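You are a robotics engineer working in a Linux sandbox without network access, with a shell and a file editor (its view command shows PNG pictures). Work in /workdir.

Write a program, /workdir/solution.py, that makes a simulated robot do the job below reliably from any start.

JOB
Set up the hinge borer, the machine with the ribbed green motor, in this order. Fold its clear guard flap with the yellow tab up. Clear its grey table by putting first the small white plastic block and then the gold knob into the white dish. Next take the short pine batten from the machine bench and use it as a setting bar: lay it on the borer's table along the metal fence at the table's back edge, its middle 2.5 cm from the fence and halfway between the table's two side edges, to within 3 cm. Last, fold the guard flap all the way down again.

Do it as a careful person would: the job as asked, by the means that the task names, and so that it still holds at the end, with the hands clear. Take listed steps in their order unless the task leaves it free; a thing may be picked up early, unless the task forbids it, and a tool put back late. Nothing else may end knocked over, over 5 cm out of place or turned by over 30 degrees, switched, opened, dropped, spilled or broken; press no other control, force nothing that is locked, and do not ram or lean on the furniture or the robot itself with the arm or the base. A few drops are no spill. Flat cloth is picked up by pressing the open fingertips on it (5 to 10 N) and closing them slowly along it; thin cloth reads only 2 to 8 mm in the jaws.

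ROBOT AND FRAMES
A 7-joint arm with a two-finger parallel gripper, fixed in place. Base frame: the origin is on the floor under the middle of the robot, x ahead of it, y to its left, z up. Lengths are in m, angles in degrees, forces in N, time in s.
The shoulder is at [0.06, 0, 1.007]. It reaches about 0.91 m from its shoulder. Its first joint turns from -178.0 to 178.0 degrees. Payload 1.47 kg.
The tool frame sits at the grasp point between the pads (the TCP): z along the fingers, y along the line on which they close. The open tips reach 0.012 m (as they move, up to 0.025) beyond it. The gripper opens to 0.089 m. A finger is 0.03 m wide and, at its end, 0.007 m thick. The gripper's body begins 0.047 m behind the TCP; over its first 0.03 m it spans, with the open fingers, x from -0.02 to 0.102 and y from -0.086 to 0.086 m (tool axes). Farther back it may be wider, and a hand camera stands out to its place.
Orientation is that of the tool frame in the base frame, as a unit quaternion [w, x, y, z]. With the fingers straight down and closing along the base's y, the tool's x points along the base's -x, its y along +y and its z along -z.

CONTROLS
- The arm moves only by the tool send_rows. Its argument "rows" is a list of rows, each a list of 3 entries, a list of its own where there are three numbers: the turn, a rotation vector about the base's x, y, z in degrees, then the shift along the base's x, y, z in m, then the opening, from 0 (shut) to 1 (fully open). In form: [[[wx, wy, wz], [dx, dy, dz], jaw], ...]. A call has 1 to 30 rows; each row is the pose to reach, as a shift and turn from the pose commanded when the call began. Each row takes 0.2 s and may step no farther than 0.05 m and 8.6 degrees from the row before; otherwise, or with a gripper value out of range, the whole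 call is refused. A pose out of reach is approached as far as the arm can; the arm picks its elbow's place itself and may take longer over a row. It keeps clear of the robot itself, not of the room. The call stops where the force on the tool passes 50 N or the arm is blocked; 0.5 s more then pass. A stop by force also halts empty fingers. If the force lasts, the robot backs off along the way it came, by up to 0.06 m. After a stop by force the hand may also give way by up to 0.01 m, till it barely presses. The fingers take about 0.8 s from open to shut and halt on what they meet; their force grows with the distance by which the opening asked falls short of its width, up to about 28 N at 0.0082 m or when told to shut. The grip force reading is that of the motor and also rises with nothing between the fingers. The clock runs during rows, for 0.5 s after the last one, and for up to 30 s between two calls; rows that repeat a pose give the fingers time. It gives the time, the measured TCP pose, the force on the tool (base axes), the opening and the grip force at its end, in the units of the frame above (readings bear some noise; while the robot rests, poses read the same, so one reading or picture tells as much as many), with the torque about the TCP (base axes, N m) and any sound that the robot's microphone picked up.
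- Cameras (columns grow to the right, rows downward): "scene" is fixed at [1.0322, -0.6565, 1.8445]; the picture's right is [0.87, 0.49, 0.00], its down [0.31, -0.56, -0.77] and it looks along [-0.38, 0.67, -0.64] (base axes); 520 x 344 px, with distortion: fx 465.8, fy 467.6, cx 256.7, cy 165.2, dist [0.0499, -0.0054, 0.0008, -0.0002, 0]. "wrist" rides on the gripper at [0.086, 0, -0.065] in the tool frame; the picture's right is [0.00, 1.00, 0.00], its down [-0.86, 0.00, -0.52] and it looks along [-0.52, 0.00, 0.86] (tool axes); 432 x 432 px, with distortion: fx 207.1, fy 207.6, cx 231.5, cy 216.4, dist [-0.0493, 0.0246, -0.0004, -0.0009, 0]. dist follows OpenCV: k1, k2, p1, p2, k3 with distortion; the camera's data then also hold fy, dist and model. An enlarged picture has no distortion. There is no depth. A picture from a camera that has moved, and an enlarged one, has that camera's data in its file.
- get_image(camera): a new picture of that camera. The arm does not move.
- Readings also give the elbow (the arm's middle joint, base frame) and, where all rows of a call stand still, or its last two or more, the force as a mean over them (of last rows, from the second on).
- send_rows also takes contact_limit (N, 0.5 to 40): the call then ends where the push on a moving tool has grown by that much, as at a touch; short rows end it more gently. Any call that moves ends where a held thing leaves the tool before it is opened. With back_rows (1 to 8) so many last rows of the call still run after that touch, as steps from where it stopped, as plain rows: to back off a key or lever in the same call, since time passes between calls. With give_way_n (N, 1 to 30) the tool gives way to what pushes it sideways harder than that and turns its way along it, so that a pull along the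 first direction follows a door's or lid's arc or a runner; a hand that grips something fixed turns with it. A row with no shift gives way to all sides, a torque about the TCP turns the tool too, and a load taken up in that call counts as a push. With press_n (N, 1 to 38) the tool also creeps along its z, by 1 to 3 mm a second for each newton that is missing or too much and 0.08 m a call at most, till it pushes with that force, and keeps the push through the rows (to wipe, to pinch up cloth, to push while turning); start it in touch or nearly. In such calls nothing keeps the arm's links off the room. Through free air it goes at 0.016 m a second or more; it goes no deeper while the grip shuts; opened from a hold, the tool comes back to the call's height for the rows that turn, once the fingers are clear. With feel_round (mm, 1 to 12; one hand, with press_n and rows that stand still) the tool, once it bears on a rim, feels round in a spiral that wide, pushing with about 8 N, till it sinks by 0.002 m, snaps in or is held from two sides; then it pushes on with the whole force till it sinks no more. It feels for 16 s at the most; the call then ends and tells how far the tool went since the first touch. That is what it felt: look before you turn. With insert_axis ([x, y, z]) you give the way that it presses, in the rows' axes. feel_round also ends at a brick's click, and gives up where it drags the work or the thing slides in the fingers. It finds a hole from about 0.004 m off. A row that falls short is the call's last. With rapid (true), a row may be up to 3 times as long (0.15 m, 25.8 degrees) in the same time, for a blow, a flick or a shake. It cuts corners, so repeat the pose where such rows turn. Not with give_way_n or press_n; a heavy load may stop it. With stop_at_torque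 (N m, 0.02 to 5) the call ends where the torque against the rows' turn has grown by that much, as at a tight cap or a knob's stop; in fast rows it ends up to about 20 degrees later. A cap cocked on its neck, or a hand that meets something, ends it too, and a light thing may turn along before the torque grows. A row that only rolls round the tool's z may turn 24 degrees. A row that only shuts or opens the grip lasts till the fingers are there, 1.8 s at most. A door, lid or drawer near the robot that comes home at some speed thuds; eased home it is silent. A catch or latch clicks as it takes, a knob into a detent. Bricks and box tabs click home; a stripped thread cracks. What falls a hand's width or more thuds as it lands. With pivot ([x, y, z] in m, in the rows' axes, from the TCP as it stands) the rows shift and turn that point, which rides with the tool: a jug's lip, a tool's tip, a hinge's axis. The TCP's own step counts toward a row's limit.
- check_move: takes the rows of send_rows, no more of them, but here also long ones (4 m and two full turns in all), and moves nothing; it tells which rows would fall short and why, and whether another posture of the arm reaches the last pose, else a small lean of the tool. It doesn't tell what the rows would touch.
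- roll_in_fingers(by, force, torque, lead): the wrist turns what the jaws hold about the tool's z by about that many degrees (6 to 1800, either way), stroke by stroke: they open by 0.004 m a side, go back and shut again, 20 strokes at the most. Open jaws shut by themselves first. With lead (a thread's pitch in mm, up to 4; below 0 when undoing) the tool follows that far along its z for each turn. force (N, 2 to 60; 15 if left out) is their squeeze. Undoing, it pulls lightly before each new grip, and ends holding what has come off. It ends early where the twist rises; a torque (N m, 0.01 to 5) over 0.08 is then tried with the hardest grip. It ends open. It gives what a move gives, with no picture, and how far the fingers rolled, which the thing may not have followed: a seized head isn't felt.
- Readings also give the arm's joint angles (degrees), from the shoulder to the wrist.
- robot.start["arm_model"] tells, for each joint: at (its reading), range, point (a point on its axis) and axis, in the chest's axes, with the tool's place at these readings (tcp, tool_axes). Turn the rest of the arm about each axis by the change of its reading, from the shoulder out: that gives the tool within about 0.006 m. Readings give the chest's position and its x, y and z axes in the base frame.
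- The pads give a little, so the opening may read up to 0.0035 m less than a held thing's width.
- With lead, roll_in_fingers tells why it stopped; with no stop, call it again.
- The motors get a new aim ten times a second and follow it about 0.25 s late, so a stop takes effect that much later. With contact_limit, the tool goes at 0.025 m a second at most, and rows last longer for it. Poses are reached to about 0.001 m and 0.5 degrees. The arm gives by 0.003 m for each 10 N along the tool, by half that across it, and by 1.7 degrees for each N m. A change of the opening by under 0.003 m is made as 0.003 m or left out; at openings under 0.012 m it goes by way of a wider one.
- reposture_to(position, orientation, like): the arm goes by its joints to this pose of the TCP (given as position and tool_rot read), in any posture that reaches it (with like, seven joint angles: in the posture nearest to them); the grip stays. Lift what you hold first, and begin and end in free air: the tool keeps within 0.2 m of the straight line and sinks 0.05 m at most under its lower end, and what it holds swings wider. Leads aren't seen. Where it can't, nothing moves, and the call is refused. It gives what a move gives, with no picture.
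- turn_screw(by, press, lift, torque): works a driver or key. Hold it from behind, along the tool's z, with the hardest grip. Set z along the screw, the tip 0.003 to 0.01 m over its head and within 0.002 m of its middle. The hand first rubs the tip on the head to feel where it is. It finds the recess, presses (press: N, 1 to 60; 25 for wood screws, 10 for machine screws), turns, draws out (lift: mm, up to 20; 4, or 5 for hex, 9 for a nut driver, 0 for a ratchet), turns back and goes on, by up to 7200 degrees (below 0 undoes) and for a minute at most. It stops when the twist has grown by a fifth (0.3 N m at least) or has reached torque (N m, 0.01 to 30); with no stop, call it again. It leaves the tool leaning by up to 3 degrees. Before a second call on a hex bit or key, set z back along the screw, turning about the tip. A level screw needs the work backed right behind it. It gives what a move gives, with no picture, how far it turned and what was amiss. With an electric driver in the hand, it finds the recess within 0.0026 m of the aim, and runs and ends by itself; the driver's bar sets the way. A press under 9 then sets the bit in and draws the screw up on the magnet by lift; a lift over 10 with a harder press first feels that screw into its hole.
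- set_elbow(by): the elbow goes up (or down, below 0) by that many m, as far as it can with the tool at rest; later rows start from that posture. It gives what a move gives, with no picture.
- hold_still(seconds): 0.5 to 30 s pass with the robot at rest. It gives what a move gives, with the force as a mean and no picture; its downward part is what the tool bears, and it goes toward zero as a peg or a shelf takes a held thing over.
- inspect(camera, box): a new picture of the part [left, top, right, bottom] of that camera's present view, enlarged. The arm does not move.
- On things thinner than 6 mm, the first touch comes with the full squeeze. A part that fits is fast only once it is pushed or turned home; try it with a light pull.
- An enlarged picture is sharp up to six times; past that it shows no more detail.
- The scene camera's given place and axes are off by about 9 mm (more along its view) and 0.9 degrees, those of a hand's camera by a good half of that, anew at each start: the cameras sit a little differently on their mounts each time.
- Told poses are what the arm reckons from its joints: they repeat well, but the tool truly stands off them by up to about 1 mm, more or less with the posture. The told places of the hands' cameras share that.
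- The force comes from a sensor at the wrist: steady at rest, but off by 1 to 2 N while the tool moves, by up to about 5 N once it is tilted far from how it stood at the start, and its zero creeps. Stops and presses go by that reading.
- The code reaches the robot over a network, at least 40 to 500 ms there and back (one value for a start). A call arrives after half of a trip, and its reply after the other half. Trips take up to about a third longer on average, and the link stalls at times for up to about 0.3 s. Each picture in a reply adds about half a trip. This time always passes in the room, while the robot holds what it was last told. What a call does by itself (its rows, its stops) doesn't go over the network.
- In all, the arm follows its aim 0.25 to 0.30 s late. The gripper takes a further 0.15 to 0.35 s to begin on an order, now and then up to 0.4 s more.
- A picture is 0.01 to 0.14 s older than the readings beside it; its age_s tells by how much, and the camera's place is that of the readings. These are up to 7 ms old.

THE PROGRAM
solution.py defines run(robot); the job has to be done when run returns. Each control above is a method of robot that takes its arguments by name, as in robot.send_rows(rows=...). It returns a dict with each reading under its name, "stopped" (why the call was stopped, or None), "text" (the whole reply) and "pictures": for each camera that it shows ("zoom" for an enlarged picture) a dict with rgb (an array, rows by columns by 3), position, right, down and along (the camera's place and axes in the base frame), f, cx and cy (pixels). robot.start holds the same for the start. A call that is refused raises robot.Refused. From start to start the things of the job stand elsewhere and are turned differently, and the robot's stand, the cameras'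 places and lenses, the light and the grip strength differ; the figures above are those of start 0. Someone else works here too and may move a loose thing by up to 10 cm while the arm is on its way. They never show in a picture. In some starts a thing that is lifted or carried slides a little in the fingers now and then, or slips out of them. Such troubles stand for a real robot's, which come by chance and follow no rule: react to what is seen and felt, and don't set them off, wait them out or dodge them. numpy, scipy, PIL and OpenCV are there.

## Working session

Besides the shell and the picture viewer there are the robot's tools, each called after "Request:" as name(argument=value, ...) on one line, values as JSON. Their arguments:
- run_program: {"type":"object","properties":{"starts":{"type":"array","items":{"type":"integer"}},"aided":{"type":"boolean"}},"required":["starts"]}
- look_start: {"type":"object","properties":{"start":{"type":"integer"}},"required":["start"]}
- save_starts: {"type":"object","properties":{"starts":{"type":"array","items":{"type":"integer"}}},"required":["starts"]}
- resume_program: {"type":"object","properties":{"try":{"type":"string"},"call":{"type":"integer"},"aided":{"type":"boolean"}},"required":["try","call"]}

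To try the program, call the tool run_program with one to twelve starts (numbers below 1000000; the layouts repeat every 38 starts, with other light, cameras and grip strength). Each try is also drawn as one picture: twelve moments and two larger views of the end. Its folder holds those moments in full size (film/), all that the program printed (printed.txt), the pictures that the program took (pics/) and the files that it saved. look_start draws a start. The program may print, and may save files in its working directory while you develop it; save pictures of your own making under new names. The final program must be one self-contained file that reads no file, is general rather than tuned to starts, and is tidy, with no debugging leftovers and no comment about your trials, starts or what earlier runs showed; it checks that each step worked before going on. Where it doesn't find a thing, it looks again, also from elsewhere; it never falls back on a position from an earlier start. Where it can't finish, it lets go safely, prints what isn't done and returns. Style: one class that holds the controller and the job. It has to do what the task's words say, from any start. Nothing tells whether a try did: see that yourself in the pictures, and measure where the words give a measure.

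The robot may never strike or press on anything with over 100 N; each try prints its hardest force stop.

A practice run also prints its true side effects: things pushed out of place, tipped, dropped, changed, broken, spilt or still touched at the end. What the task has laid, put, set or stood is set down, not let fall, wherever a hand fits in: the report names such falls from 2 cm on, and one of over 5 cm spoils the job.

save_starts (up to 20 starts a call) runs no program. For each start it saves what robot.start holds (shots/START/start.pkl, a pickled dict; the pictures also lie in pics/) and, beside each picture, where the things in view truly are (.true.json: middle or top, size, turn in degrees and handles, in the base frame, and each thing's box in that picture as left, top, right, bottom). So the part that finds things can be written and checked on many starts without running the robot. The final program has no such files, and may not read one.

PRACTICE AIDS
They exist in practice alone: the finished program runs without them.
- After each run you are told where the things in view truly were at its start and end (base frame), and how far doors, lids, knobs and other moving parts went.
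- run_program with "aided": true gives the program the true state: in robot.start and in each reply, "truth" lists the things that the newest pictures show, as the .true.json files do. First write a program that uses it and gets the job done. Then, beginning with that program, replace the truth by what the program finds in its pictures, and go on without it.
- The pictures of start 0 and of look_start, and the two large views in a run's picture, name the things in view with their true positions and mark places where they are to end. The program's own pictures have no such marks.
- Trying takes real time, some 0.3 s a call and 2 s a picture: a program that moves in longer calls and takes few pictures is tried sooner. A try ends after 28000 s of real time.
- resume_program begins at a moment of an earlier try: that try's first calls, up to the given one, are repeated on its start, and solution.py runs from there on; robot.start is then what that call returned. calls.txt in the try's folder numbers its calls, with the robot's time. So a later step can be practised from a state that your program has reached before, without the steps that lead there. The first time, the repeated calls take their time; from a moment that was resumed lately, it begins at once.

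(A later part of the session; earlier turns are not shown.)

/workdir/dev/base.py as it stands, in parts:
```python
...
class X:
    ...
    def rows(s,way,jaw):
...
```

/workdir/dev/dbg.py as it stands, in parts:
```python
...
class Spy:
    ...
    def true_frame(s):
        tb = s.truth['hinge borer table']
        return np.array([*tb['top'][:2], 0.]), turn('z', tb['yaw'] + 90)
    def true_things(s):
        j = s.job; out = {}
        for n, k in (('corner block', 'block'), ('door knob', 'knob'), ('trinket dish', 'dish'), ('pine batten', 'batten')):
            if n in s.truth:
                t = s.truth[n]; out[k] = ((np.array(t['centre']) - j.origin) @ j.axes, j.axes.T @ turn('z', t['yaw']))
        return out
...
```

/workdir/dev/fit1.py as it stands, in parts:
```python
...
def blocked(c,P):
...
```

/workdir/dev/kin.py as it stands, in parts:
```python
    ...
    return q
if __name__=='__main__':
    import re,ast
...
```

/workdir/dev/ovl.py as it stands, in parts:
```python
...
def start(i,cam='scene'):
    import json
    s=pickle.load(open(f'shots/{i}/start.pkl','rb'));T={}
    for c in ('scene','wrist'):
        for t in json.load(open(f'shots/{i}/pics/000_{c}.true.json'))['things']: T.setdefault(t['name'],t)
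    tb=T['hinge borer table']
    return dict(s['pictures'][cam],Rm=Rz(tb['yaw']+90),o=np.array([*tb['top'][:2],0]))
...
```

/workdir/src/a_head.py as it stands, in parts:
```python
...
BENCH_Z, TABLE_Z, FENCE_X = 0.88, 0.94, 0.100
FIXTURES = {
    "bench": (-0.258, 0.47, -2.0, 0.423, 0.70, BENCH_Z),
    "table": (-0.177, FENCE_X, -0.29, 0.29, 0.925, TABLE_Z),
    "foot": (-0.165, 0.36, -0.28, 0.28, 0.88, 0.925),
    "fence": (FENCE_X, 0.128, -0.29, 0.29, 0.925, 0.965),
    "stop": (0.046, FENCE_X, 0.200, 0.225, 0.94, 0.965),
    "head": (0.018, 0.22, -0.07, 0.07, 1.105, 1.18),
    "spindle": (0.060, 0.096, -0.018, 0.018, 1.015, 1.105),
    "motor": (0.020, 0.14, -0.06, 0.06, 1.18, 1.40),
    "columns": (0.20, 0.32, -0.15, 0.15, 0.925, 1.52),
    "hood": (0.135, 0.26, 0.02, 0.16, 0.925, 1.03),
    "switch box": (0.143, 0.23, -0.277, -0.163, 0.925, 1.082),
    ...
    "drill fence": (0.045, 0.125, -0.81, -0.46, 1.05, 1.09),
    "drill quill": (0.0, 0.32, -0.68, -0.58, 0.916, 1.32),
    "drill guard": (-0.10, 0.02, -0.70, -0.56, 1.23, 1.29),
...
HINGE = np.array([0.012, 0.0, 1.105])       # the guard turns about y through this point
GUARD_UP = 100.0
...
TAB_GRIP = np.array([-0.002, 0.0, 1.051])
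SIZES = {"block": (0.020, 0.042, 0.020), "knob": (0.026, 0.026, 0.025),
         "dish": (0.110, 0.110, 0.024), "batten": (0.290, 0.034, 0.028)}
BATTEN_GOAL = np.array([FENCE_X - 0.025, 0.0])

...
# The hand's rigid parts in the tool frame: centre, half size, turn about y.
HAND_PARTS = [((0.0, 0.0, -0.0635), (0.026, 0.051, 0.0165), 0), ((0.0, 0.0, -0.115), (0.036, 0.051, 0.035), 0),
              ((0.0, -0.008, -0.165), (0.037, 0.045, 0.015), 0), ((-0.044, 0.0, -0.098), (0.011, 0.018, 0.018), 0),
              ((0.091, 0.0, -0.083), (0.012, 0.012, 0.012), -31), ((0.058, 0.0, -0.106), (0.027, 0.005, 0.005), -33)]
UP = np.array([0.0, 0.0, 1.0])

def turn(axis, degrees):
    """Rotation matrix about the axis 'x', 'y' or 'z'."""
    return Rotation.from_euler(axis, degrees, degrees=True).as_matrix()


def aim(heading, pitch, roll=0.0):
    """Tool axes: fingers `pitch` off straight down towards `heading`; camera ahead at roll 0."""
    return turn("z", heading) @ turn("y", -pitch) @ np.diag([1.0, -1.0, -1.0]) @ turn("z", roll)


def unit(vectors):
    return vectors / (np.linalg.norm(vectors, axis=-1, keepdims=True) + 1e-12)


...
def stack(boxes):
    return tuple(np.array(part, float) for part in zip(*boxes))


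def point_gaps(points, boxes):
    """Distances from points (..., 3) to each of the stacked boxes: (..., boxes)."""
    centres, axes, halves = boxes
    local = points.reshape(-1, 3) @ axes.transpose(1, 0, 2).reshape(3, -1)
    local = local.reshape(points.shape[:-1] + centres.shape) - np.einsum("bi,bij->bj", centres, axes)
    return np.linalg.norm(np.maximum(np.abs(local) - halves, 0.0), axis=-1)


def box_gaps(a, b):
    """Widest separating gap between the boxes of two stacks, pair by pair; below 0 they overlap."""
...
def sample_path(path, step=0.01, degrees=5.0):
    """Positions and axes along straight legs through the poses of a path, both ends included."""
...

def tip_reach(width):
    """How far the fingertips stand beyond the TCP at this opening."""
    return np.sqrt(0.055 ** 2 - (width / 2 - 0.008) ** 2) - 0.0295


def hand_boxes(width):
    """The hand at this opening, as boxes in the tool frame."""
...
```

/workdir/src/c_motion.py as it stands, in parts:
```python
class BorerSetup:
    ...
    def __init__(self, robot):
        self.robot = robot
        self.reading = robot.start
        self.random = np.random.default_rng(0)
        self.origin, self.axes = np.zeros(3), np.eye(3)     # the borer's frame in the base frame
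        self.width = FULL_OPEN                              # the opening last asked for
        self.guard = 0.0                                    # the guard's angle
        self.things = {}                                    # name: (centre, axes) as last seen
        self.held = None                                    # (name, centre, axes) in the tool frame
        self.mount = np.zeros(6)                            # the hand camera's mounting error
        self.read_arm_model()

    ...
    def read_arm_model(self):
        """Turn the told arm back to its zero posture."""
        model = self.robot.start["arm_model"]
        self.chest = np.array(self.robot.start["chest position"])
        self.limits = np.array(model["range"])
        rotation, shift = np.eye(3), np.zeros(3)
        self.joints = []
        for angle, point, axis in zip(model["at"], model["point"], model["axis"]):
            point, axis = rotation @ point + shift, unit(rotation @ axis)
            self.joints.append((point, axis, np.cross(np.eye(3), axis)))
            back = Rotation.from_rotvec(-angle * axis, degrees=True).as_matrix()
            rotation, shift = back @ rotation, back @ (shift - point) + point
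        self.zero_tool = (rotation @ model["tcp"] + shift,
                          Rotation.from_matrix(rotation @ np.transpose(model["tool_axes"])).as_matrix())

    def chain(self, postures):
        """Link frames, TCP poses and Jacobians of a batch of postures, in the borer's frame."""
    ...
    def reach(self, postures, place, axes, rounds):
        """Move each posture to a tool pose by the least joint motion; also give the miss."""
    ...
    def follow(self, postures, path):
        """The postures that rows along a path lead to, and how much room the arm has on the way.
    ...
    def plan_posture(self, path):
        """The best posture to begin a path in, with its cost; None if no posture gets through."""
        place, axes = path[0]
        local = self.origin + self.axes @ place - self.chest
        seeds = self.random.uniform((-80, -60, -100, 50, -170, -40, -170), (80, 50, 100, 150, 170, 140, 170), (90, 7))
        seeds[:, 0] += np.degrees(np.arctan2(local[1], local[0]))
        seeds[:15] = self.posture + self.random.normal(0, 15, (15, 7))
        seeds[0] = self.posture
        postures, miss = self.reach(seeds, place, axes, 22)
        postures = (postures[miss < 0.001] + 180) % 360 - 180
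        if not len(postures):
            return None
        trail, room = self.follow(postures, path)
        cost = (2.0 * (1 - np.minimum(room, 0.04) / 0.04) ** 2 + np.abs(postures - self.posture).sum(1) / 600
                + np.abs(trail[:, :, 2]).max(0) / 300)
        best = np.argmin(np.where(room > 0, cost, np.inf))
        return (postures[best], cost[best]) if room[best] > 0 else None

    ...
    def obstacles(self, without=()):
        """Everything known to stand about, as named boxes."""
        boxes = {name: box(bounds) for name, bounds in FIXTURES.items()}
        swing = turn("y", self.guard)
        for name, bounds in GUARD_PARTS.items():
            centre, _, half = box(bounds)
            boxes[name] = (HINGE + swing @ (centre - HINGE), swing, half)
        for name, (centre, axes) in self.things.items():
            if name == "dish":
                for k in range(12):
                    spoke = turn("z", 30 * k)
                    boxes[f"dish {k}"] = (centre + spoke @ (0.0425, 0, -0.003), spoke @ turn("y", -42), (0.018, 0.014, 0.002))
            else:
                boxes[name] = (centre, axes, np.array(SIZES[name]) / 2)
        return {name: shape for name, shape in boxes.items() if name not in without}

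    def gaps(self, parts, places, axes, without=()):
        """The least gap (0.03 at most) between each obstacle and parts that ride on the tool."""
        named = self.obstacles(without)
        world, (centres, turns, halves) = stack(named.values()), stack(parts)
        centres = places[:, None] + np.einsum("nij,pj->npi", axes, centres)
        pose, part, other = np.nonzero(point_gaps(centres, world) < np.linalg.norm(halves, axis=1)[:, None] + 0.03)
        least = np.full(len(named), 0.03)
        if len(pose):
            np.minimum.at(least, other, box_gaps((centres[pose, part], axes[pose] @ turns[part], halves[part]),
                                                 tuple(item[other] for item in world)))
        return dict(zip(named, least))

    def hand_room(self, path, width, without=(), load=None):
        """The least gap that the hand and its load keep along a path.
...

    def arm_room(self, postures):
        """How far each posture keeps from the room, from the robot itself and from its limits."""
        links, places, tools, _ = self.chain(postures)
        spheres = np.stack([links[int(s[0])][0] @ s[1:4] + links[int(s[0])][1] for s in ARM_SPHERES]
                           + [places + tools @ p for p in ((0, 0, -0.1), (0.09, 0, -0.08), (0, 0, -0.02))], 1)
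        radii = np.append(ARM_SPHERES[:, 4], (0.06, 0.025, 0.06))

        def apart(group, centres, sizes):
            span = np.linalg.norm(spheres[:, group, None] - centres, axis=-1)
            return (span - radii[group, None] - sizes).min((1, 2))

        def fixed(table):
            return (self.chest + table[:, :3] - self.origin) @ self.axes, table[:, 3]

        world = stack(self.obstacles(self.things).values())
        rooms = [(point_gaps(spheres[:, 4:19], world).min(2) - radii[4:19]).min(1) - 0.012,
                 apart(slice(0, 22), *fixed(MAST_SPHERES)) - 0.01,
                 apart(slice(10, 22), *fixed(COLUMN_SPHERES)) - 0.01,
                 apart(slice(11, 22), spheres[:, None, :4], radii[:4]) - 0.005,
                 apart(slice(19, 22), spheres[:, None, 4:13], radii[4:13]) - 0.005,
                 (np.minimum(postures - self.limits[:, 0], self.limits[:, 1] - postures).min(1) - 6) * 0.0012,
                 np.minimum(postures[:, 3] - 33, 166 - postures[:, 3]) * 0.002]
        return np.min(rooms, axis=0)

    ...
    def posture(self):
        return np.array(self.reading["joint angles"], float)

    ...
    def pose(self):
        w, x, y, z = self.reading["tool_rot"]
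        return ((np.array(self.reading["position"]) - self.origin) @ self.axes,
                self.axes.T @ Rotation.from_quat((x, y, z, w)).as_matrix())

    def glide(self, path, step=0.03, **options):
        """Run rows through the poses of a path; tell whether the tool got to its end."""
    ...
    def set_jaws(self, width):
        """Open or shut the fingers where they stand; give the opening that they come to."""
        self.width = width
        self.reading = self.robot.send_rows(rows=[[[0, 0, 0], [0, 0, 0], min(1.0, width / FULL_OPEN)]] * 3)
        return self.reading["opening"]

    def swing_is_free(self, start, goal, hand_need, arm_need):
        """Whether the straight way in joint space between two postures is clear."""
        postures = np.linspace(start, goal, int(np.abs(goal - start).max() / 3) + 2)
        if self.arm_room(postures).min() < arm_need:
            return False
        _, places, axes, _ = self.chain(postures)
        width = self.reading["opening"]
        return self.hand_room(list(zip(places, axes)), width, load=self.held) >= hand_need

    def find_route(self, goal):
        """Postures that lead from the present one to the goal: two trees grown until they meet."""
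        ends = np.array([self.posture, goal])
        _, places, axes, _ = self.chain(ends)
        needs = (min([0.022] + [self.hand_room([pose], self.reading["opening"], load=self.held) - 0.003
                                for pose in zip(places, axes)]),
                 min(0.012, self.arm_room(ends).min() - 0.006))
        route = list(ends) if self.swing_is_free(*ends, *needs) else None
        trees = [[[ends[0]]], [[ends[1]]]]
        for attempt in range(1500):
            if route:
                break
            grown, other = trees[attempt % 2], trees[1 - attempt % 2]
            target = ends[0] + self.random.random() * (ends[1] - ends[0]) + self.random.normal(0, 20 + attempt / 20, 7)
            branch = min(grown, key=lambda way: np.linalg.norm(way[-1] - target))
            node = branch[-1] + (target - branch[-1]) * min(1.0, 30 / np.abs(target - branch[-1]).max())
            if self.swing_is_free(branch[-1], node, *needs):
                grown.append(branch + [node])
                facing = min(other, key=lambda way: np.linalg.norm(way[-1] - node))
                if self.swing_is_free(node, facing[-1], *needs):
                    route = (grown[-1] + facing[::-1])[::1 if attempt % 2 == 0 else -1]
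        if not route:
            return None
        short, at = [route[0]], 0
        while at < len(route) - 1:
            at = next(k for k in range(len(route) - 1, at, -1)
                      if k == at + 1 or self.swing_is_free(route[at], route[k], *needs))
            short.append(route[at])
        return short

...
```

View /workdir/dev/t.png

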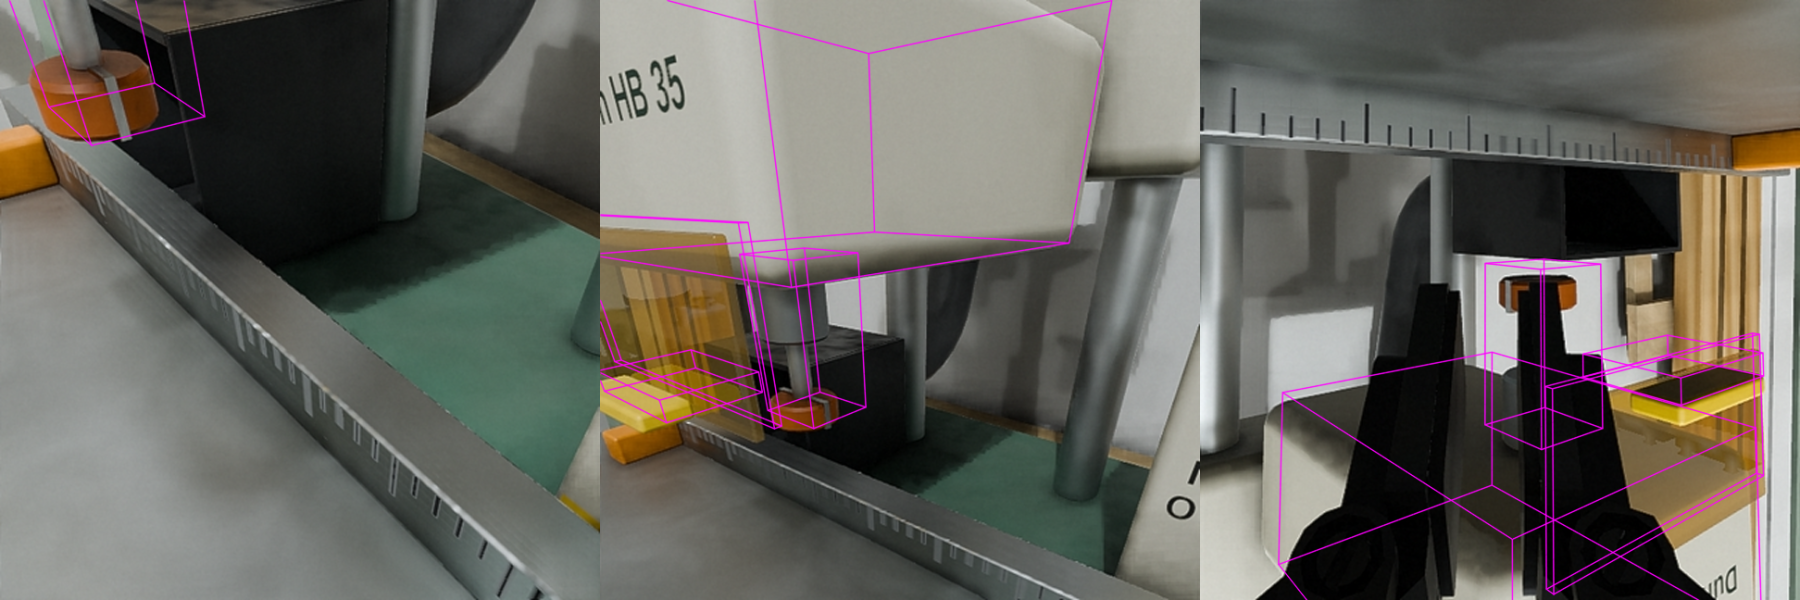

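```bash
cd /workdir; python3 - <<'E'
s=open('src/a_head.py').read()
s=s.replace('"head": (0.018, 0.22, -0.07, 0.07, 1.105, 1.18)','"head": (0.018, 0.20, -0.069, 0.069, 1.093, 1.18)')
s=s.replace('''    "spindle": (0.060, 0.096, -0.018, 0.018, 1.015, 1.105),''','''    "spindle": (0.0605, 0.0955, -0.0175, 0.0175, 1.018, 1.095),''')
s=s.replace('"hood": (0.135, 0.26, 0.02, 0.16, 0.925, 1.03)','"hood": (0.135, 0.26, 0.01, 0.17, 0.925, 1.035)')
s=s.replace('''    "drill quill": (0.0, 0.32, -0.68, -0.58, 0.916, 1.32),''','''    "drill quill": (0.0, 0.32, -0.68, -0.58, 1.05, 1.32),''')
s=s.replace('''HAND_PARTS = [((0.0, 0.0, -0.0635), (0.026, 0.051, 0.0165), 0), ((0.0, 0.0, -0.115), (0.036, 0.051, 0.035), 0),
''','''HAND_PARTS = [((0.0, 0.0, -0.0585), (0.024, 0.051, 0.0115), 0), ((0.0, 0.0, -0.0925), (0.031, 0.051, 0.0225), 0),
              ((0.0, 0.0, -0.1325), (0.037, 0.047, 0.0175), 0),
''')
s=s.replace('''def tip_reach(width):''','''def corners(shape):
    centre, axes, half = shape
    return centre + (np.array(list(product((-1, 1), repeat=3))) * half) @ axes.T


def moved(pose, shift):
    return pose[0] + shift, pose[1]


def heading_of(axes):
    return np.degrees(np.arctan2(axes[1, 0], axes[0, 0]))


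def wrap(degrees, period=360):
    return (degrees + period / 2) % period - period / 2


def tip_reach(width):''')
s=s.replace("UP = np.array([0.0, 0.0, 1.0])","AHEAD, LEFT, UP = np.eye(3)")
open('src/a_head.py','w').write(s)

s=open('src/c_motion.py').read()
a=s.index('    def gaps(self');b=s.index('    def arm_room')
s=s[:a]+'''    def hand_room(self, places, axes, width, load=None, close=(), without=()):
        """The least gap (0.03 at most) that the hand and its load keep, pose by pose.

        The hand is meant to come near the obstacles in `close`: gaps to them count tenfold.
        """
        parts = hand_boxes(width)
        if load:
            parts.append((load[1], load[2], np.array(SIZES[load[0]]) / 2))
            without = (*without, load[0])
        named = self.obstacles(without)
        world, (centres, turns, halves) = stack(named.values()), stack(parts)
        weights = np.array([10.0 if name.rstrip("0123456789 ") in close else 1.0 for name in named])
        world[2][weights > 1, :2] += 0.003
        centres = places[:, None] + np.einsum("nij,pj->npi", axes, centres)
        pose, part, other = np.nonzero(point_gaps(centres, world) < np.linalg.norm(halves, axis=1)[:, None] + 0.03)
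        room = np.full(len(places), 0.03)
        if len(pose):
            gaps = box_gaps((centres[pose, part], axes[pose] @ turns[part], halves[part]),
                            tuple(item[other] for item in world))
            np.minimum.at(room, pose, gaps * weights[other])
        return room

    def path_room(self, path, width, **options):
        return self.hand_room(*sample_path(path, 0.008, 4.0), width, **options).min()

'''+s[b:]
s=s.replace('''        width = self.reading["opening"]
        return self.hand_room(list(zip(places, axes)), width, load=self.held) >= hand_need
''','''        if self.held and (places[:, 0].min() < FIXTURES["bench"][0] or places[:, 2].max() > 1.2):
            return False
        return self.path_room(list(zip(places, axes)), self.reading["opening"], load=self.held) >= hand_need
''')
s=s.replace('''        needs = (min([0.022] + [self.hand_room([pose], self.reading["opening"], load=self.held) - 0.003
                                for pose in zip(places, axes)]),
''','''        needs = (min(0.022, self.hand_room(places, axes, self.reading["opening"], self.held).min() - 0.003),
''')
s=s.replace('''        cost = (2.0 * (1 - np.minimum(room, 0.04) / 0.04) ** 2 + np.abs(postures - self.posture).sum(1) / 600
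                + np.abs(trail[:, :, 2]).max(0) / 300)
''','''        cost = (2.0 * (1 - np.minimum(room, 0.03) / 0.03) ** 2 + np.abs(postures - self.posture).sum(1) / 600
                + np.abs(trail[:, :, 2]).max(0) / 300 + np.abs(np.diff(trail, axis=0)).sum((0, 2)) / 1000)
''')
s=s.replace('''        return {name: shape for name, shape in boxes.items() if name not in without}''','''        return {name: shape for name, shape in boxes.items() if name.rstrip("0123456789 ") not in without}''')
s=s.replace('''                boxes[name] = (centre, axes, np.array(SIZES[name]) / 2)
''','''                boxes[name] = (centre, axes, np.array(SIZES[name]) * ((0.43, 0.43, 0.5) if name == "knob" else 0.5))
''')
s+='''    def choose(self, options):
        """The cheapest option that the arm can follow, as (path, posture, extra).

        Options are (cost, make); make() gives (more cost, path, extra), or None if it is blocked.
        """
        best, found = None, 0
        for cost, make in sorted(options, key=lambda option: option[0]):
            if found >= 6 or (best and cost + 0.4 > best[0]):
                break
            made = make()
            plan = made and self.plan_posture(made[1])
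            if plan:
                found += 1
                if not best or cost + made[0] + plan[1] < best[0]:
                    best = (cost + made[0] + plan[1], made[1], plan[0], made[2])
        return best and best[1:]

    def can_glide(self, path, need=0.008):
        """Whether rows lead from here along a path with the arm well clear."""
        return self.follow(self.posture[None], [self.pose, *path])[1][0] > need

    def go_to_start(self, path, posture):
        """Bring the tool to a path's first pose, in a posture from which it can follow the path."""
        room = self.path_room([self.pose, path[0]], self.reading["opening"], load=self.held)
        ends = self.hand_room(*stack([self.pose, path[0]]), self.reading["opening"], self.held).min()
        if room >= min(0.02, ends - 0.002) and self.can_glide(path, 0.02):
            return self.glide(path[:1])
        return self.travel(posture)

'''
open('src/c_motion.py','w').write(s)
E
cat > src/e_job.py <<'E'
    # ---------------------------------------------------------------- the guard

    def guard_path(self, start, end, low_pitch, high_pitch):
        """The way in to the tab, along its arc, and out. The tab turns a little between the pads."""
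        arc = []
        for angle in np.linspace(start, end, int(abs(end - start) / 6) + 2):
            axes = aim(0, np.interp(angle, (0, GUARD_UP), (low_pitch, high_pitch)))
            grip = HINGE + turn("y", angle) @ (TAB_GRIP - HINGE)
            arc.append((grip - axes @ (-0.005, 0, tip_reach(0.05) - 0.006), axes))
        return [moved(arc[0], -0.035 * arc[0][1][:, 2]), *arc, moved(arc[-1], -0.035 * arc[-1][1][:, 2])]

    def fold_guard(self, goal):
        """Pinch the yellow tab by its ends and lead the guard to its stop."""
        for attempt in range(4):
            end = goal + (1.5 + attempt) * (1 if goal else -1)
            self.set_jaws(0.072)
            plan = self.choose((abs(low - 82) / 40 + abs(high - 45) / 40,
                                lambda pitches=(low, high): (0.0, self.guard_path(self.guard, end, *pitches), None))
                               for low in (74, 78, 82, 88) for high in (40, 45, 52))
            if not plan or not self.go_to_start(*plan[:2]):
                continue
            way_in, *arc, way_out = plan[0]
            if self.glide(arc[:1], 0.005, contact_limit=6) and abs(self.set_jaws(0.038) - 0.05) < 0.006:
                self.glide(arc[1:], 0.007)
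            else:
                way_out = way_in
            self.set_jaws(0.072)
            self.glide([moved(self.pose, -0.035 * way_out[1][:, 2])], 0.01)
            self.guard = self.measure_guard(goal)
            if abs(self.guard - goal) < 2.5:
                return
        raise RuntimeError("the guard is not folded " + ("up" if goal else "down"))

    # ---------------------------------------------------------------- taking things

    def floor_under(self, name):
        return self.things[name][0][2] - SIZES[name][2] / 2

    def ways_out(self, pose, width, **options):
        """The roomiest way in two legs from a pose into free air: (room, far pose, near pose)."""
        back = -pose[1][:, 2]
        level = unit(back * (1, 1, 0)) if back[2] < 0.95 else -AHEAD
        firsts = [0.035 * back, 0.035 * UP] + [0.04 * level + 0.003 * UP] * int(back[2] < 0.8)
        rooms = [self.path_room([pose, moved(pose, leg)], width, **options) for leg in firsts]
        near = moved(pose, firsts[int(np.argmax(np.minimum(rooms, 0.015)))])
        best = (-1.0, None)
        for leg in (0.04 * UP, 0.05 * back, -0.06 * AHEAD + 0.02 * UP, 0.06 * level + 0.02 * UP,
                    -0.07 * AHEAD, 0.06 * LEFT + 0.02 * UP, -0.06 * LEFT + 0.02 * UP, -0.12 * AHEAD + 0.02 * UP):
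            far = moved(near, leg)
            room = min(self.path_room([near, far], width, **options), 0.015,
                       self.path_room([far], width) - 0.008)
            if room > best[0] + 0.001:
                best = (room, far)
        return min(max(rooms), best[0]), best[1], near

    def grip_pose(self, point, floor, width, heading, pitch, roll, setback=0.0):
        """The pose that has a point between the pads, with their lowest corner just over the floor."""
        axes, tilt = aim(heading, pitch, roll), np.radians(pitch)
        rise = point[2] - floor - 0.0025
        behind = rise * np.tan(tilt)
        before = min(rise / max(np.tan(tilt), 1e-6), 0.03 / np.cos(tilt) - behind)
        corner = point - rise * UP - ((before - behind) / 2 + setback) * turn("z", heading)[:, 0]
        return corner + 0.015 * aim(heading, pitch)[:, 0] - tip_reach(width) * axes[:, 2], axes

    def small_grips(self, name):
        """Grips on the block or the knob: (cost, pose, width held, width to come in with)."""
        (centre, axes), floor = self.things[name], self.floor_under(name)
        point = np.array([*centre[:2], floor + 0.008])
        if name == "knob":
            lines = [(heading, 0.026, 0.0) for heading in range(-180, 180, 15)]
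        else:
            point += BLOCK_BULK * axes[:, 0]
            lines = [(heading_of(axes) + side + skew, width, cost + abs(skew) / 12)
                     for side, width, cost in ((0, 0.042, 0), (180, 0.042, 0), (90, 0.02, ACROSS), (270, 0.02, ACROSS))
                     for skew in (0, -12, 12)]
        return [(cost + pitch / 70 + setback * 150 + (0.024 - play) * 50,
                 self.grip_pose(point, floor, width, heading, pitch, roll, setback), width, width + play)
                for (heading, width, cost), (pitch, roll), setback, play in product(
                    lines, [(0, 0), *product((12, 24, 35, 44), (0, 180)), (55, 0), (61, 0), (66, 0)],
                    (0.0, 0.003), (0.024, 0.014))]

    def open_grips(self, name, grips):
        """The grips that have room, each with the cost of being tight added."""
        places, axes = stack(grip[1] for grip in grips)
        widths = np.array([grip[2:4] for grip in grips])
        room = np.zeros(len(grips))
        for held, wide in np.unique(widths, axis=0):
            same = (widths == (held, wide)).all(1)
            room[same] = np.minimum(
                self.hand_room(places[same], axes[same], wide, close=(*TOPS, name)),
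                self.hand_room(places[same], axes[same], held, close=TOPS, without=(name,)))
        return [(grip[0] + tightness(gap), *grip[1:]) for grip, gap in zip(grips, room) if gap > LEAST_GAP]

    def plan_small_pick(self, name):
        def make(pose, held, wide):
            room, far, near = self.ways_out(pose, wide, close=(*TOPS, name))
            return (tightness(room), [far, near, pose], (held, wide)) if room > LEAST_GAP else None

        return self.choose((cost, lambda grip=grip: make(*grip))
                           for cost, *grip in self.open_grips(name, self.small_grips(name)))

    def correction(self, name, planned):
        """Look at a thing again; give how far and how many degrees it is off where it was planned for."""
        if not self.look(name):
            return None
        centre, axes = self.things[name]
        twist = 0.0 if name in ("knob", "dish") else wrap(heading_of(axes) - heading_of(planned[1]), 180)
        return centre - planned[0], twist

    def take(self, name, path, posture, held, wide):
        """Come in by a path (far, near, grip, ...), looking on the way, and grip; tell if it holds."""
        planned, (far, near, grip) = self.things[name], path[:3]
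        self.set_jaws(wide)
        if not self.go_to_start(path, posture):
            return False
        off = self.correction(name, planned)
        if off is None or np.linalg.norm(off[0]) < 0.005:
            self.glide([near], 0.012)
            off = self.correction(name, planned)
        if off is not None and np.linalg.norm(off[0]) < 0.005 and abs(off[1]) < 6:
            swing = turn("z", off[1])
            grip = (planned[0] + off[0] + swing @ (grip[0] - planned[0]), swing @ grip[1])
            if self.path_room([grip], wide, close=(*TOPS, name)) > 0.001:
                self.glide([moved(grip, near[0] - path[2][0]), grip], 0.005, contact_limit=5)
                if np.linalg.norm(self.pose[0] - grip[0]) < 0.004:
                    if held - 0.012 < self.set_jaws(0.0) < held + 0.008:
                        (centre, axes), (place, tool) = self.things[name], self.pose
                        self.held = (name, (centre - place) @ tool * (1, 0, 1), tool.T @ axes)
                        return True
                    self.set_jaws(wide)
                self.glide([near], 0.008)
        self.glide([far], 0.012)
        return False

    def still_held(self):
        """Whether the jaws still have the load; if not, note where it was lost."""
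        if self.reading["opening"] > 0.006:
            return True
        (name, centre, axes), (place, tool) = self.held, self.pose
        self.things.pop(name, None)
        self.last_seen[name], self.held = place + tool @ centre, None
        return False

    def carry(self, path, step=0.02):
        """Take the load along a path; tell whether it got there."""
        return (self.glide(path, step) | True) and self.still_held() and np.linalg.norm(self.pose[0] - path[-1][0]) < 0.01

    def set_down(self, depth, force):
        """Lower the load until it rests, and open the jaws a little."""
        self.glide([moved(self.pose, -depth * UP)], 0.0025, contact_limit=force)
        if self.still_held():
            (name, centre, axes), (place, tool) = self.held, self.pose
            self.things[name] = (place + tool @ centre, turn("z", heading_of(tool @ axes)))
            self.last_seen[name], self.held = self.things[name][0], None
            self.set_jaws(self.reading["opening"] + 0.014)

    # ---------------------------------------------------------------- pushing things

    def pusher_pose(self, axes, point, direction, floor, height):
        """The pose in which the shut fingers, held low over the floor, touch a point from behind."""
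        shapes = [corners(shape) @ axes.T for shape in hand_boxes(0.0)]
        place = (floor + 0.003 - min(shape[:, 2].min() for shape in shapes)) * UP
        edges = np.vstack([np.linspace(shape[i], shape[i | bit], 25) for shape in shapes[len(HAND_PARTS):]
                           for i in range(8) for bit in (1, 2, 4) if not i & bit]) + place
        low = edges[edges[:, 2] < floor + height]
        if not len(low):
            return None
        lead = low[low @ direction > (low @ direction).max() - 0.001]
        return place + (point - (lead.min(0) + lead.max(0)) / 2) * (1, 1, 0), axes

    def shove(self, name, strokes, force):
        """Push a thing with the shut fingers along the cheapest of the strokes (cost, poses)."""
        def make(poses):
            if any(pose is None for pose in poses):
                return None
            room, far, near = self.ways_out(poses[0], 0.0, close=(*TOPS, name))
            leave = moved(poses[-1], -0.012 * unit((poses[-1][0] - poses[-2][0]) * (1, 1, 0)))
            free, *out = self.ways_out(leave, 0.0, close=TOPS, without=(name,))
            room = min(room, free, self.path_room(poses, 0.0, close=TOPS, without=(name,)))
            return (tightness(room), [far, near, *poses, leave, *out[::-1]], None) if room > LEAST_GAP else None

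        planned = self.things[name]
        self.set_jaws(0.0)
        plan = self.choose((cost, lambda poses=poses: make(poses)) for cost, poses in strokes)
        if not plan or not self.go_to_start(*plan[:2]):
            return False
        far, near, start, *stroke, leave, out, free = plan[0]
        off = self.correction(name, planned)
        if off is not None and np.linalg.norm(off[0]) > 0.006:
            return True
        self.glide([near], 0.012)
        if self.glide([start], 0.005, contact_limit=5):
            done = self.glide(stroke, 0.005, contact_limit=force)
            self.last_seen[name] = planned[0] + (self.pose[0] - start[0]) * (1, 1, 0)
            self.things[name] = (self.last_seen[name], planned[1])
            if done:
                self.glide([leave, out, free], 0.012)
                return True
            self.glide([moved(self.pose, leave[0] - stroke[-1][0]), start], 0.012)
        self.glide([near, far], 0.012)
        return True

    def sweep_out(self, name):
        """Push a small thing that no grip reaches to where one does."""
        (centre, axes), floor = self.things[name], self.floor_under(name)
        strokes = []
        for direction, distance in product((LEFT, -LEFT, -AHEAD, AHEAD), (0.04, 0.07, 0.10, 0.13)):
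            slide = [(centre + 0.002 * UP + step * direction, axes) for step in (0.01, distance + 0.01)]
            self.things[name] = (centre + distance * direction, axes)
            ease = min((grip[0] for grip in self.open_grips(name, self.small_grips(name))), default=None)
            self.things[name] = (centre, axes)
            if ease is None or not self.can_slide(name, slide):
                continue
            rear = centre - direction * (0.013 if name == "knob" else np.abs(direction @ axes) @ SIZES[name] / 2)
            for heading, pitch, roll, short in product((0, -20, 20), (55, 50, 60), (90, -90), (0.0, 0.003, 0.006)):
                pose = self.pusher_pose(aim(heading, pitch, roll), rear - short * AHEAD, direction, floor, 0.011)
                if pose:
                    strokes.append((ease + distance * 5 + abs(heading) / 30 + abs(pitch - 55) / 20 + short * 200,
                                    [moved(pose, -0.009 * direction), moved(pose, distance * direction)]))
        return self.shove(name, strokes, 8)

    def can_slide(self, name, slide):
        """Whether a thing can slide between two poses without meeting another or leaving its top."""
        places, axes = sample_path(slide)
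        world = stack(self.obstacles((name, "bench")).values())
        half = np.array(SIZES[name]) * ((0.35, 0.35, 0.5) if name == "knob" else 0.5)
        one, other = np.indices((len(places), len(world[0]))).reshape(2, -1)
        gaps = box_gaps((places[one], axes[one], np.tile(half, (len(one), 1))), tuple(item[other] for item in world))
        return gaps.min() > 0.001 and top_at(places[-1], 0.02) == top_at(places[0], 0.0)

    # ---------------------------------------------------------------- the block and the knob

    def in_dish(self, name):
        return (np.linalg.norm((self.things[name][0] - self.things["dish"][0])[:2]) < 0.042
                and self.things[name][0][2] < BENCH_Z + 0.04)

    def dish_options(self):
        """Poses that hold the load just over a free part of the dish's floor, with their costs."""
        (name, centre, axes), tool = self.held, self.pose[1]
        facing = heading_of(np.stack([np.cross(tool[:, 1], UP)] * 3, 1))
        pitch = np.degrees(np.arccos(np.clip(-tool[2, 2], -1, 1)))
        level = unit(np.cross(-UP, tool[:, 2])) if pitch > 1 else LEFT
        options = []
        for swing, upright in product(range(-180, 180, 20), {0.0, pitch / 3, 2 * pitch / 3, pitch}):
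            final = turn("z", swing) @ Rotation.from_rotvec(-upright * level, degrees=True).as_matrix() @ tool
            low = min(corners((final @ centre, final @ axes, np.array(SIZES[name]) / 2))[:, 2].min(),
                      min((corners(shape) @ final.T)[:, 2].min() for shape in hand_boxes(self.reading["opening"])[len(HAND_PARTS):]))
            if name == "block":
                spots = [side * 0.011 * unit(np.cross((final @ axes)[:, 1], UP)) for side in (1, -1)]
            else:
                spots = [radius * turn("z", angle)[:, 0] for radius in (0.015, 0.021) for angle in range(0, 360, 30)]
            for spot in spots:
                place = (self.things["dish"][0] + spot - final @ centre) * (1, 1, 0) + (DISH_FLOOR + 0.008 - low) * UP
                options.append((abs(swing) / 120 + (upright > 1) * (1 + upright / 40) + np.linalg.norm(spot) * 20, (place, final)))
        places, axes = stack(pose for _, pose in options)
        room = self.hand_room(places, axes, self.reading["opening"] + 0.014, self.held, close=(*TOPS, "dish"))
        return [(cost + tightness(2 * gap), pose) for (cost, pose), gap in zip(options, room) if gap > LEAST_GAP]

    def carry_to_dish(self):
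        """Bring the load over the dish; give the pose at which it nearly rests in it."""
        width, here = self.reading["opening"], self.pose
        options = sorted(self.dish_options(), key=lambda option: option[0])[:150]
        for _, pose in options:
            over = moved(pose, 0.045 * UP)
            if self.path_room([over, pose], width, load=self.held, close=(*TOPS, "dish")) < LEAST_GAP:
                continue
            height = max(here[0][2], pose[0][2] + TABLE_Z - DISH_FLOOR + 0.025)
            high = (np.array([*pose[0][:2], height]), pose[1])
            lane = (np.array([min(here[0][0], -0.11), here[0][1], height]), here[1])
            routes = [[high, over], [lane, high, over], [lane, (high[0] * (0, 1, 1) - 0.15 * AHEAD, pose[1]), over]]
            for route in [[over]] * int(np.linalg.norm(here[0] - over[0]) < 0.12) + routes:
                need = min(0.012, self.path_room([here], width, load=self.held) - 0.001)
                if self.path_room([here, *route], width, load=self.held) > need and self.can_glide([*route, pose]):
                    return pose if self.carry(route) else None
        plan = self.choose((cost, lambda pose=pose: (0.0, [moved(pose, 0.06 * UP), pose], None)) for cost, pose in options)
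        return plan[0][1] if plan and self.travel(plan[1]) and self.still_held() else None

    def put_down_in_dish(self):
        """Carry the load to the dish, make sure that the dish is still there, and set it down."""
        for _ in range(5):
            planned = self.things["dish"]
            pose = self.carry_to_dish()
            if not self.held:
                return
            off = self.correction("dish", planned) if pose else None
            if off is None:
                self.find("dish")
            elif np.linalg.norm(off[0]) < 0.008:
                if self.carry([moved(pose, off[0] + 0.004 * UP)], 0.01):
                    self.set_down(0.02, 3)
                    self.glide([moved(self.pose, 0.02 * UP), moved(self.pose, 0.07 * UP)], 0.012)
            if not self.held:
                return
        raise RuntimeError("the dish cannot be reached")

    def put_in_dish(self, name):
        self.find(name)
        for _ in range(10):
            if self.in_dish(name):
                return
            plan = self.plan_small_pick(name)
            if not plan:
                self.sweep_out(name)
            elif self.take(name, plan[0], plan[1], *plan[2]):
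                far, near, grip = plan[0]
                if self.carry([moved(self.pose, 0.003 * UP), near, far], 0.008) or self.held:
                    self.put_down_in_dish()
            self.find(name)
        raise RuntimeError(f"the {name} is not in the dish")

    # ---------------------------------------------------------------- the batten

    def batten_grips(self):
        """Grips across the batten: (cost, pose, width held, width to come in with)."""
        (centre, axes), floor = self.things["batten"], self.floor_under("batten")
        return [(abs(offset) * 22 + pitch / 60 + (0.062 - wide) * 40 + (depth < 0.02) * 0.4,
                 self.grip_pose(centre + offset * axes[:, 0] + 0.003 * UP, floor + 0.0255 - depth, 0.034,
                                heading_of(axes) + side, pitch, roll), 0.034, wide)
                for offset, side, (pitch, roll), wide, depth in product(
                    np.linspace(-0.1, 0.1, 11), (0, 180), [(0, 0), *product((15, 28), (0, 180)), (40, 0), (52, 0)],
                    (0.062, 0.048), (0.023, 0.017))]

    def batten_route(self, grip):
        """Ways for the gripped batten to the front of the borer's table, as paths of the tool."""
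        centre, axes = self.things["batten"]
        high = TABLE_Z + 0.018 + SIZES["batten"][2] / 2

        def tool(x, y, z, swing=0.0):
            return np.array([x, y, z]) + turn("z", swing) @ (grip[0] - centre), turn("z", swing) @ grip[1]

        first = wrap(90 - heading_of(axes), 180)
        swings = (first, first - 180 * np.sign(first)) if abs(first) > 45 else (first,)
        for x, (back, lane), swing in product((-0.115, -0.14), ((0, None), (0, -0.37), (0.05, -0.37), (0.12, -0.37)), swings):
            x0, y0 = max(centre[0] - back, min(centre[0], x)), centre[1] if lane is None else lane
            yield [tool(*centre[:2], centre[2] + 0.005), tool(x0, y0, centre[2] + 0.008), tool(x0, y0, high),
                   tool(min(x0, x), y0, high), tool(x, 0.0, high, swing), tool(x, 0.0, high - 0.012, swing)]

    def plan_batten_pick(self):
        centre, axes = self.things["batten"]

        def make(pose, held, wide):
            room, far, near = self.ways_out(pose, wide, close=(*TOPS, "batten"))
            load = ("batten", (centre - pose[0]) @ pose[1], pose[1].T @ axes)
            best = None
            for route in self.batten_route(pose) if room > LEAST_GAP else ():
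                gap = min(room, self.path_room(route, held, load=load, close=TOPS))
                if gap > LEAST_GAP and (not best or tightness(gap) < best[0] - 0.2):
                    path = [far, near, pose, *route, moved(route[-1], 0.06 * UP)]
                    if self.plan_posture(path):
                        best = (tightness(gap), path, (held, wide))
                        if best[0] < 0.2:
                            break
            return best

        return self.choose((cost, lambda grip=grip: make(*grip))
                           for cost, *grip in self.open_grips("batten", self.batten_grips()))

    def move_batten_to_table(self, plan):
        if not self.take("batten", plan[0], plan[1], *plan[2]):
            return
        planned, *route, _ = plan[0][2:]
        place, tool = self.pose
        route = [moved(pose, (place - planned[0]) * (1, 1, 0)) for pose in route[:3]] + route[3:]
        if self.carry(route[:3], 0.01) and self.carry(route[3:], 0.02) or self.held:
            self.set_down(0.12, 7)
        _, far, near = self.ways_out(self.pose, self.reading["opening"], close=TOPS, without=("batten",))
        self.glide([near, far], 0.012)

    def drag_batten(self):
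        """Slide the batten to where the fingers fit round it, with the fingertips pressed on its top."""
        centre, axes = self.things["batten"]
        options = []
        for dx, dy in product((0.0, -0.04, -0.08, -0.12, 0.04), np.arange(-0.08, 0.081, 0.01)):
            shift = np.array([dx, dy, 0.0])
            self.things["batten"] = (centre + shift, axes)
            slide = [(centre + 0.002 * UP + share * shift, axes) for share in (0.2, 1.1)]
            if np.linalg.norm(shift) > 0.015 and self.can_slide("batten", slide):
                ease = min((grip[0] for grip in self.open_grips("batten", self.batten_grips()[::2])), default=None)
                if ease is not None:
                    options.append((ease + np.linalg.norm(shift) * 6, shift))
        self.things["batten"] = (centre, axes)

        def make(shift, tool, spot):
            tips = np.vstack([corners(shape) for shape in hand_boxes(0.0)[len(HAND_PARTS):]]) @ tool.T
            lowest = tips[tips[:, 2] < tips[:, 2].min() + 0.001].mean(0)
            press = (centre + spot + SIZES["batten"][2] / 2 * UP - lowest, tool)
            path = [moved(press, 0.05 * UP), press, moved(press, shift), moved(press, shift + 0.05 * UP)]
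            room = self.path_room(path, 0.0, close=TOPS, without=("batten",))
            return (tightness(room), path, None) if room > LEAST_GAP else None

        across = axes[:, 1] * np.sign(axes[1, 1])
        tools = [(pitch / 50 + abs(along) * 30 + abs(aside) * 40, aim(heading_of(axes) + side, pitch, roll),
                  along * axes[:, 0] + aside * across)
                 for side, pitch, roll, along, aside in product(
                     (0, 180), (0, 15, 28, 40), (90, -90), (0.0, -0.02, 0.02), (0.0, -0.006, -0.011, 0.006))]
        self.set_jaws(0.0)
        plan = self.choose((cost + more, lambda way=(shift, tool, spot): make(*way))
                           for cost, shift in sorted(options, key=lambda option: option[0])[:5] for more, tool, spot in tools)
        if not plan or not self.go_to_start(*plan[:2]):
            return
        off = self.correction("batten", (centre, axes))
        if off is not None and np.linalg.norm(off[0]) > 0.006:
            return
        _, press, end, _ = plan[0]
        self.glide([moved(press, 0.008 * UP)], 0.012)
        if not self.glide([moved(press, -0.006 * UP)], 0.002, contact_limit=3):
            down = moved(self.pose, -0.003 * UP)
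            self.glide([down, down, moved(down, end[0] - press[0])], 0.004)
            self.last_seen["batten"] = centre + end[0] - press[0]
        self.glide([moved(self.pose, 0.05 * UP)], 0.012)

    def push_batten(self):
        """Slide the batten, which lies along the fence's direction, back to its place."""
        centre, _ = self.things["batten"]
        face = centre - SIZES["batten"][1] / 2 * AHEAD
        stations = np.linspace(face[0] - 0.012, BATTEN_GOAL[0] - SIZES["batten"][1] / 2, 6)
        strokes = []
        for first, last, roll in product((52, 42, 30, 18, 8), (54, 50), (90, -90)):
            pitches = np.interp(stations, (-0.15, 0.0), (first, last))
            strokes.append(((52 - first) / 30 + (54 - last) / 20,
                            [self.pusher_pose(aim(0, pitch, roll), np.array([x, face[1], 0.0]), AHEAD, TABLE_Z, 0.028)
                             for x, pitch in zip(stations, pitches)]))
        return self.shove("batten", strokes, 9)

    def lay_batten(self):
        self.find("batten")
        for _ in range(12):
            centre, axes = self.things["batten"]
            skew, off = abs(wrap(heading_of(axes) - 90, 180)), centre[:2] - BATTEN_GOAL
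            on_table = centre[2] > TABLE_Z
            if on_table and skew < 4 and abs(off[0]) < 0.01 and abs(off[1]) < 0.02:
                return
            if on_table and abs(off[1]) < (0.012 if centre[0] < -0.06 else 0.02) and skew < (6 if centre[0] < -0.06 else 25):
                self.push_batten()
            else:
                plan = self.plan_batten_pick()
                if plan and abs((plan[0][2][0] - centre) @ axes[:, 0]) < 0.2:
                    self.move_batten_to_table(plan)
                else:
                    self.drag_batten()
            self.find("batten")
        raise RuntimeError("the batten does not lie along the fence")

    # ---------------------------------------------------------------- the job

    def run(self):
        self.survey()
        self.fold_guard(GUARD_UP)
        self.put_in_dish("block")
        self.put_in_dish("knob")
        self.lay_batten()
        self.fold_guard(0.0)

E
python3 - <<'E'
s=open('/workdir/src/a_head.py').read()
s=s.replace('''BATTEN_GOAL =''','''BLOCK_BULK = 0.002                          # the block is a wedge: its bulk lies this far to its high side
DISH_FLOOR = BENCH_Z + 0.005
TOPS = ("table", "bench")
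LEAST_GAP = 0.002
ACROSS = 1.5
BATTEN_GOAL =''')
s=s.replace('''def tip_reach(width):''','''def tightness(gap):
    """The cost of passing an obstacle by this gap."""
    return 3.0 * (1 - min(gap, 0.015) / 0.015) ** 2


def top_at(point, margin=0.0):
    """The height of the top under a point, or None within `margin` of an edge or off the bench."""
    for name in TOPS:
        x0, x1, y0, y1, _, z = FIXTURES[name]
        inside = min(point[0] - x0, point[1] - y0, y1 - point[1])
        if inside > 0 and point[0] < x1:
            return z if inside >= margin else None
    return None


def tip_reach(width):''')
open('/workdir/src/a_head.py','w').write(s)
s=open('/workdir/src/c_motion.py').read()
s=s.replace('''        self.held = None  ''','''        self.last_seen = {}                                 # name: where to look for it first
        self.held = None  ''')
open('/workdir/src/c_motion.py','w').write(s)
E
cat > dev/fake.py <<'E'
"""Kinematic stand-in: checks that the planner finds a way for every layout."""
import sys,json,pickle,time,numpy as np
src=''.join(open(f'src/{n}.py').read() for n in ('a_head','c_motion','e_job'))
exec(compile(src,'sol','exec'))
open('/tmp/sol_fake.py','w').write(src)
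np.set_printoptions(precision=3,suppress=True,linewidth=200)
class Fake:
    class Refused(Exception): pass
    def __init__(s,i):
        s.start=pickle.load(open(f'shots/{i}/start.pkl','rb'));s.T={}
        for c in ('scene','wrist'):
            for t in json.load(open(f'shots/{i}/pics/000_{c}.true.json'))['things']: s.T.setdefault(t['name'],t)
        s.q=np.array(s.start['joint angles']);s.w=.089;s.n=0;s.nrep=0;s.minroom=1
    def read(s,stopped=None):
        j=s.j;_,p,R,_=j.chain(s.q[None]);x,y,z,w=Rotation.from_matrix(j.axes@R[0]).as_quat()
        return {'position':j.origin+j.axes@p[0],'tool_rot':[w,x,y,z],'joint angles':s.q.copy(),'opening':s.w,'stopped':stopped}
    def send_rows(s,rows,contact_limit=None):
        j=s.j;p0,R0=j.pose;s.n+=1;fn=sys._getframe(2).f_code.co_name
        for w,d,jaw in rows:
            p=p0+np.array(d)@j.axes;R=Rotation.from_rotvec(np.array(w)@j.axes,degrees=True).as_matrix()@R0
            q,miss=j.reach(s.q[None],p,R,3)
            if miss[0]>.003: s.log.append(f'SHORT({fn})');return s.read('short')
            s.q=q[0];s.minroom=min(s.minroom,j.arm_room(q)[0])
            if fn=='set_down':
                n,c,a=j.held;cc=p+R@c;fl=DISH_FLOOR if n!='batten' else top_at(cc)
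                if corners((cc,R@a,np.array(SIZES[n])/2))[:,2].min()<=fl: return s.read('touch')
            if fn=='drag_batten' and contact_limit and d[2]<-.007: return s.read('touch')
        if len(rows)==3 and not np.any(rows[0][1]):
            s.w=jaw*.089
            if fn=='fold_guard' and jaw<.5: s.w=.05
            if fn=='take' and jaw==0: s.w=sys._getframe(2).f_locals['held']
        return s.read()
    def reposture_to(s,position,orientation,like): s.q=np.array(like);s.nrep+=1;return s.read()
def desc(pose):
    p,R=pose;z=R[:,2];pit=np.degrees(np.arccos(-z[2]));h=np.degrees(np.arctan2(z[1],z[0])) if pit>1 else heading_of(R)
    roll=heading_of(aim(h,pit).T@R);return f'h{h:.0f}/p{pit:.0f}/r{roll:.0f}'
class J(BorerSetup):
    def survey(s): pass
    def measure_guard(s,g): return g
    def look(s,n): return True
    def find(s,n):
        if n in s.last_seen and n=='batten':
            c=s.last_seen[n].copy();c[2]=(TABLE_Z if c[2]>.93 else BENCH_Z)+.014;s.things[n]=(c,s.things[n][1])
    def take(s,name,path,posture,held,wide):
        off=(path[2][0]-s.things[name][0])@s.things[name][1][:,0]
        s.robot.log.append(f"{name}[{desc(path[2])} w{held*1e3:.0f}/{wide*1e3:.0f} gap{s.path_room(path[:3],wide,close=(*TOPS,name))*1e3:.0f}"+(f' off{off*1e3:.0f}]' if name=='batten' else ']'))
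        return super().take(name,path,posture,held,wide)
    def set_down(s,*a):
        s.robot.log.append(f'>{desc(s.pose)}');super().set_down(*a)
    def sweep_out(s,n): r=super().sweep_out(n);s.robot.log.append(f'SWEEP{r and s.things[n][0][:2]}');return r
    def drag_batten(s): super().drag_batten();s.robot.log.append(f"DRAG{s.last_seen.get('batten')}")
    def push_batten(s): r=super().push_batten();s.robot.log.append(f'push{r}');return r
    def travel(s,g):
        r=super().travel(g)
        if not r: s.robot.log.append('NOROUTE')
        elif s.held: s.robot.log.append('jointcarry')
        return r
def make(i,jitter=None):
    f=Fake(i);j=J(f);f.j=j;f.log=[];tb=f.T['hinge borer table'];j.origin=np.array([*tb['top'][:2],0.]);j.axes=turn('z',tb['yaw']+90)
    j.things['knob']=(np.array([0,.15,.9525]),np.eye(3))
    for n,k in (('corner block','block'),('door knob','knob'),('trinket dish','dish'),('pine batten','batten')):
        if n in f.T: j.things[k]=((np.array(f.T[n]['centre'])-j.origin)@j.axes,j.axes.T@turn('z',f.T[n]['yaw']))
    return f,j
def one(i):
    f,j=make(i);t=time.time()
    try: j.run();res='ok'
    except RuntimeError as e: res='FAIL '+str(e)
    return f"{i} {res} {time.time()-t:.0f}s rep{f.nrep} room{f.minroom*1e3:.0f} "+' '.join(f.log)[:330]
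if __name__=='__main__':
    from multiprocessing import Pool
    with Pool(2) as p:
        for r in p.imap(one,[int(a) for a in sys.argv[1:]] or range(38)): print(r,flush=True)
E
export OMP_NUM_THREADS=1 OPENBLAS_NUM_THREADS=1; timeout 560 python3 dev/fake.py 0 1 2 3 4 5 6 7 8 9 10 11
```

```text
multiprocessing.pool.RemoteTraceback: 
"""
Traceback (most recent call last):
  File "/workdir/dev/fake.py", line 66, in one
    try: j.run();res='ok'
         ~~~~~^^
  File "sol", line 925, in run
  File "sol", line 783, in put_in_dish
  File "sol", line 766, in put_down_in_dish
  File "/workdir/dev/fake.py", line 49, in set_down
    s.robot.log.append(f'>{desc(s.pose)}');super().set_down(*a)
                                           ~~~~~~~~~~~~~~~~^^^^
  File "sol", line 631, in set_down
  File "sol", line 384, in set_jaws
  File "/workdir/dev/fake.py", line 25, in send_rows
    n,c,a=j.held;cc=p+R@c;fl=DISH_FLOOR if n!='batten' else top_at(cc)
    ^^^^^
TypeError: cannot unpack non-iterable NoneType object
"""

The above exception was the direct cause of the following exception:

Traceback (most recent call last):
  File "/workdir/dev/fake.py", line 72, in <module>
    for r in p.imap(one,[int(a) for a in sys.argv[1:]] or range(38)): print(r,flush=True)
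             ~~~~~~^^^^^^^^^^^^^^^^^^^^^^^^^^^^^^^^^^^^^^^^^^^^^^^^^
TypeError: cannot unpack non-iterable NoneType object
```

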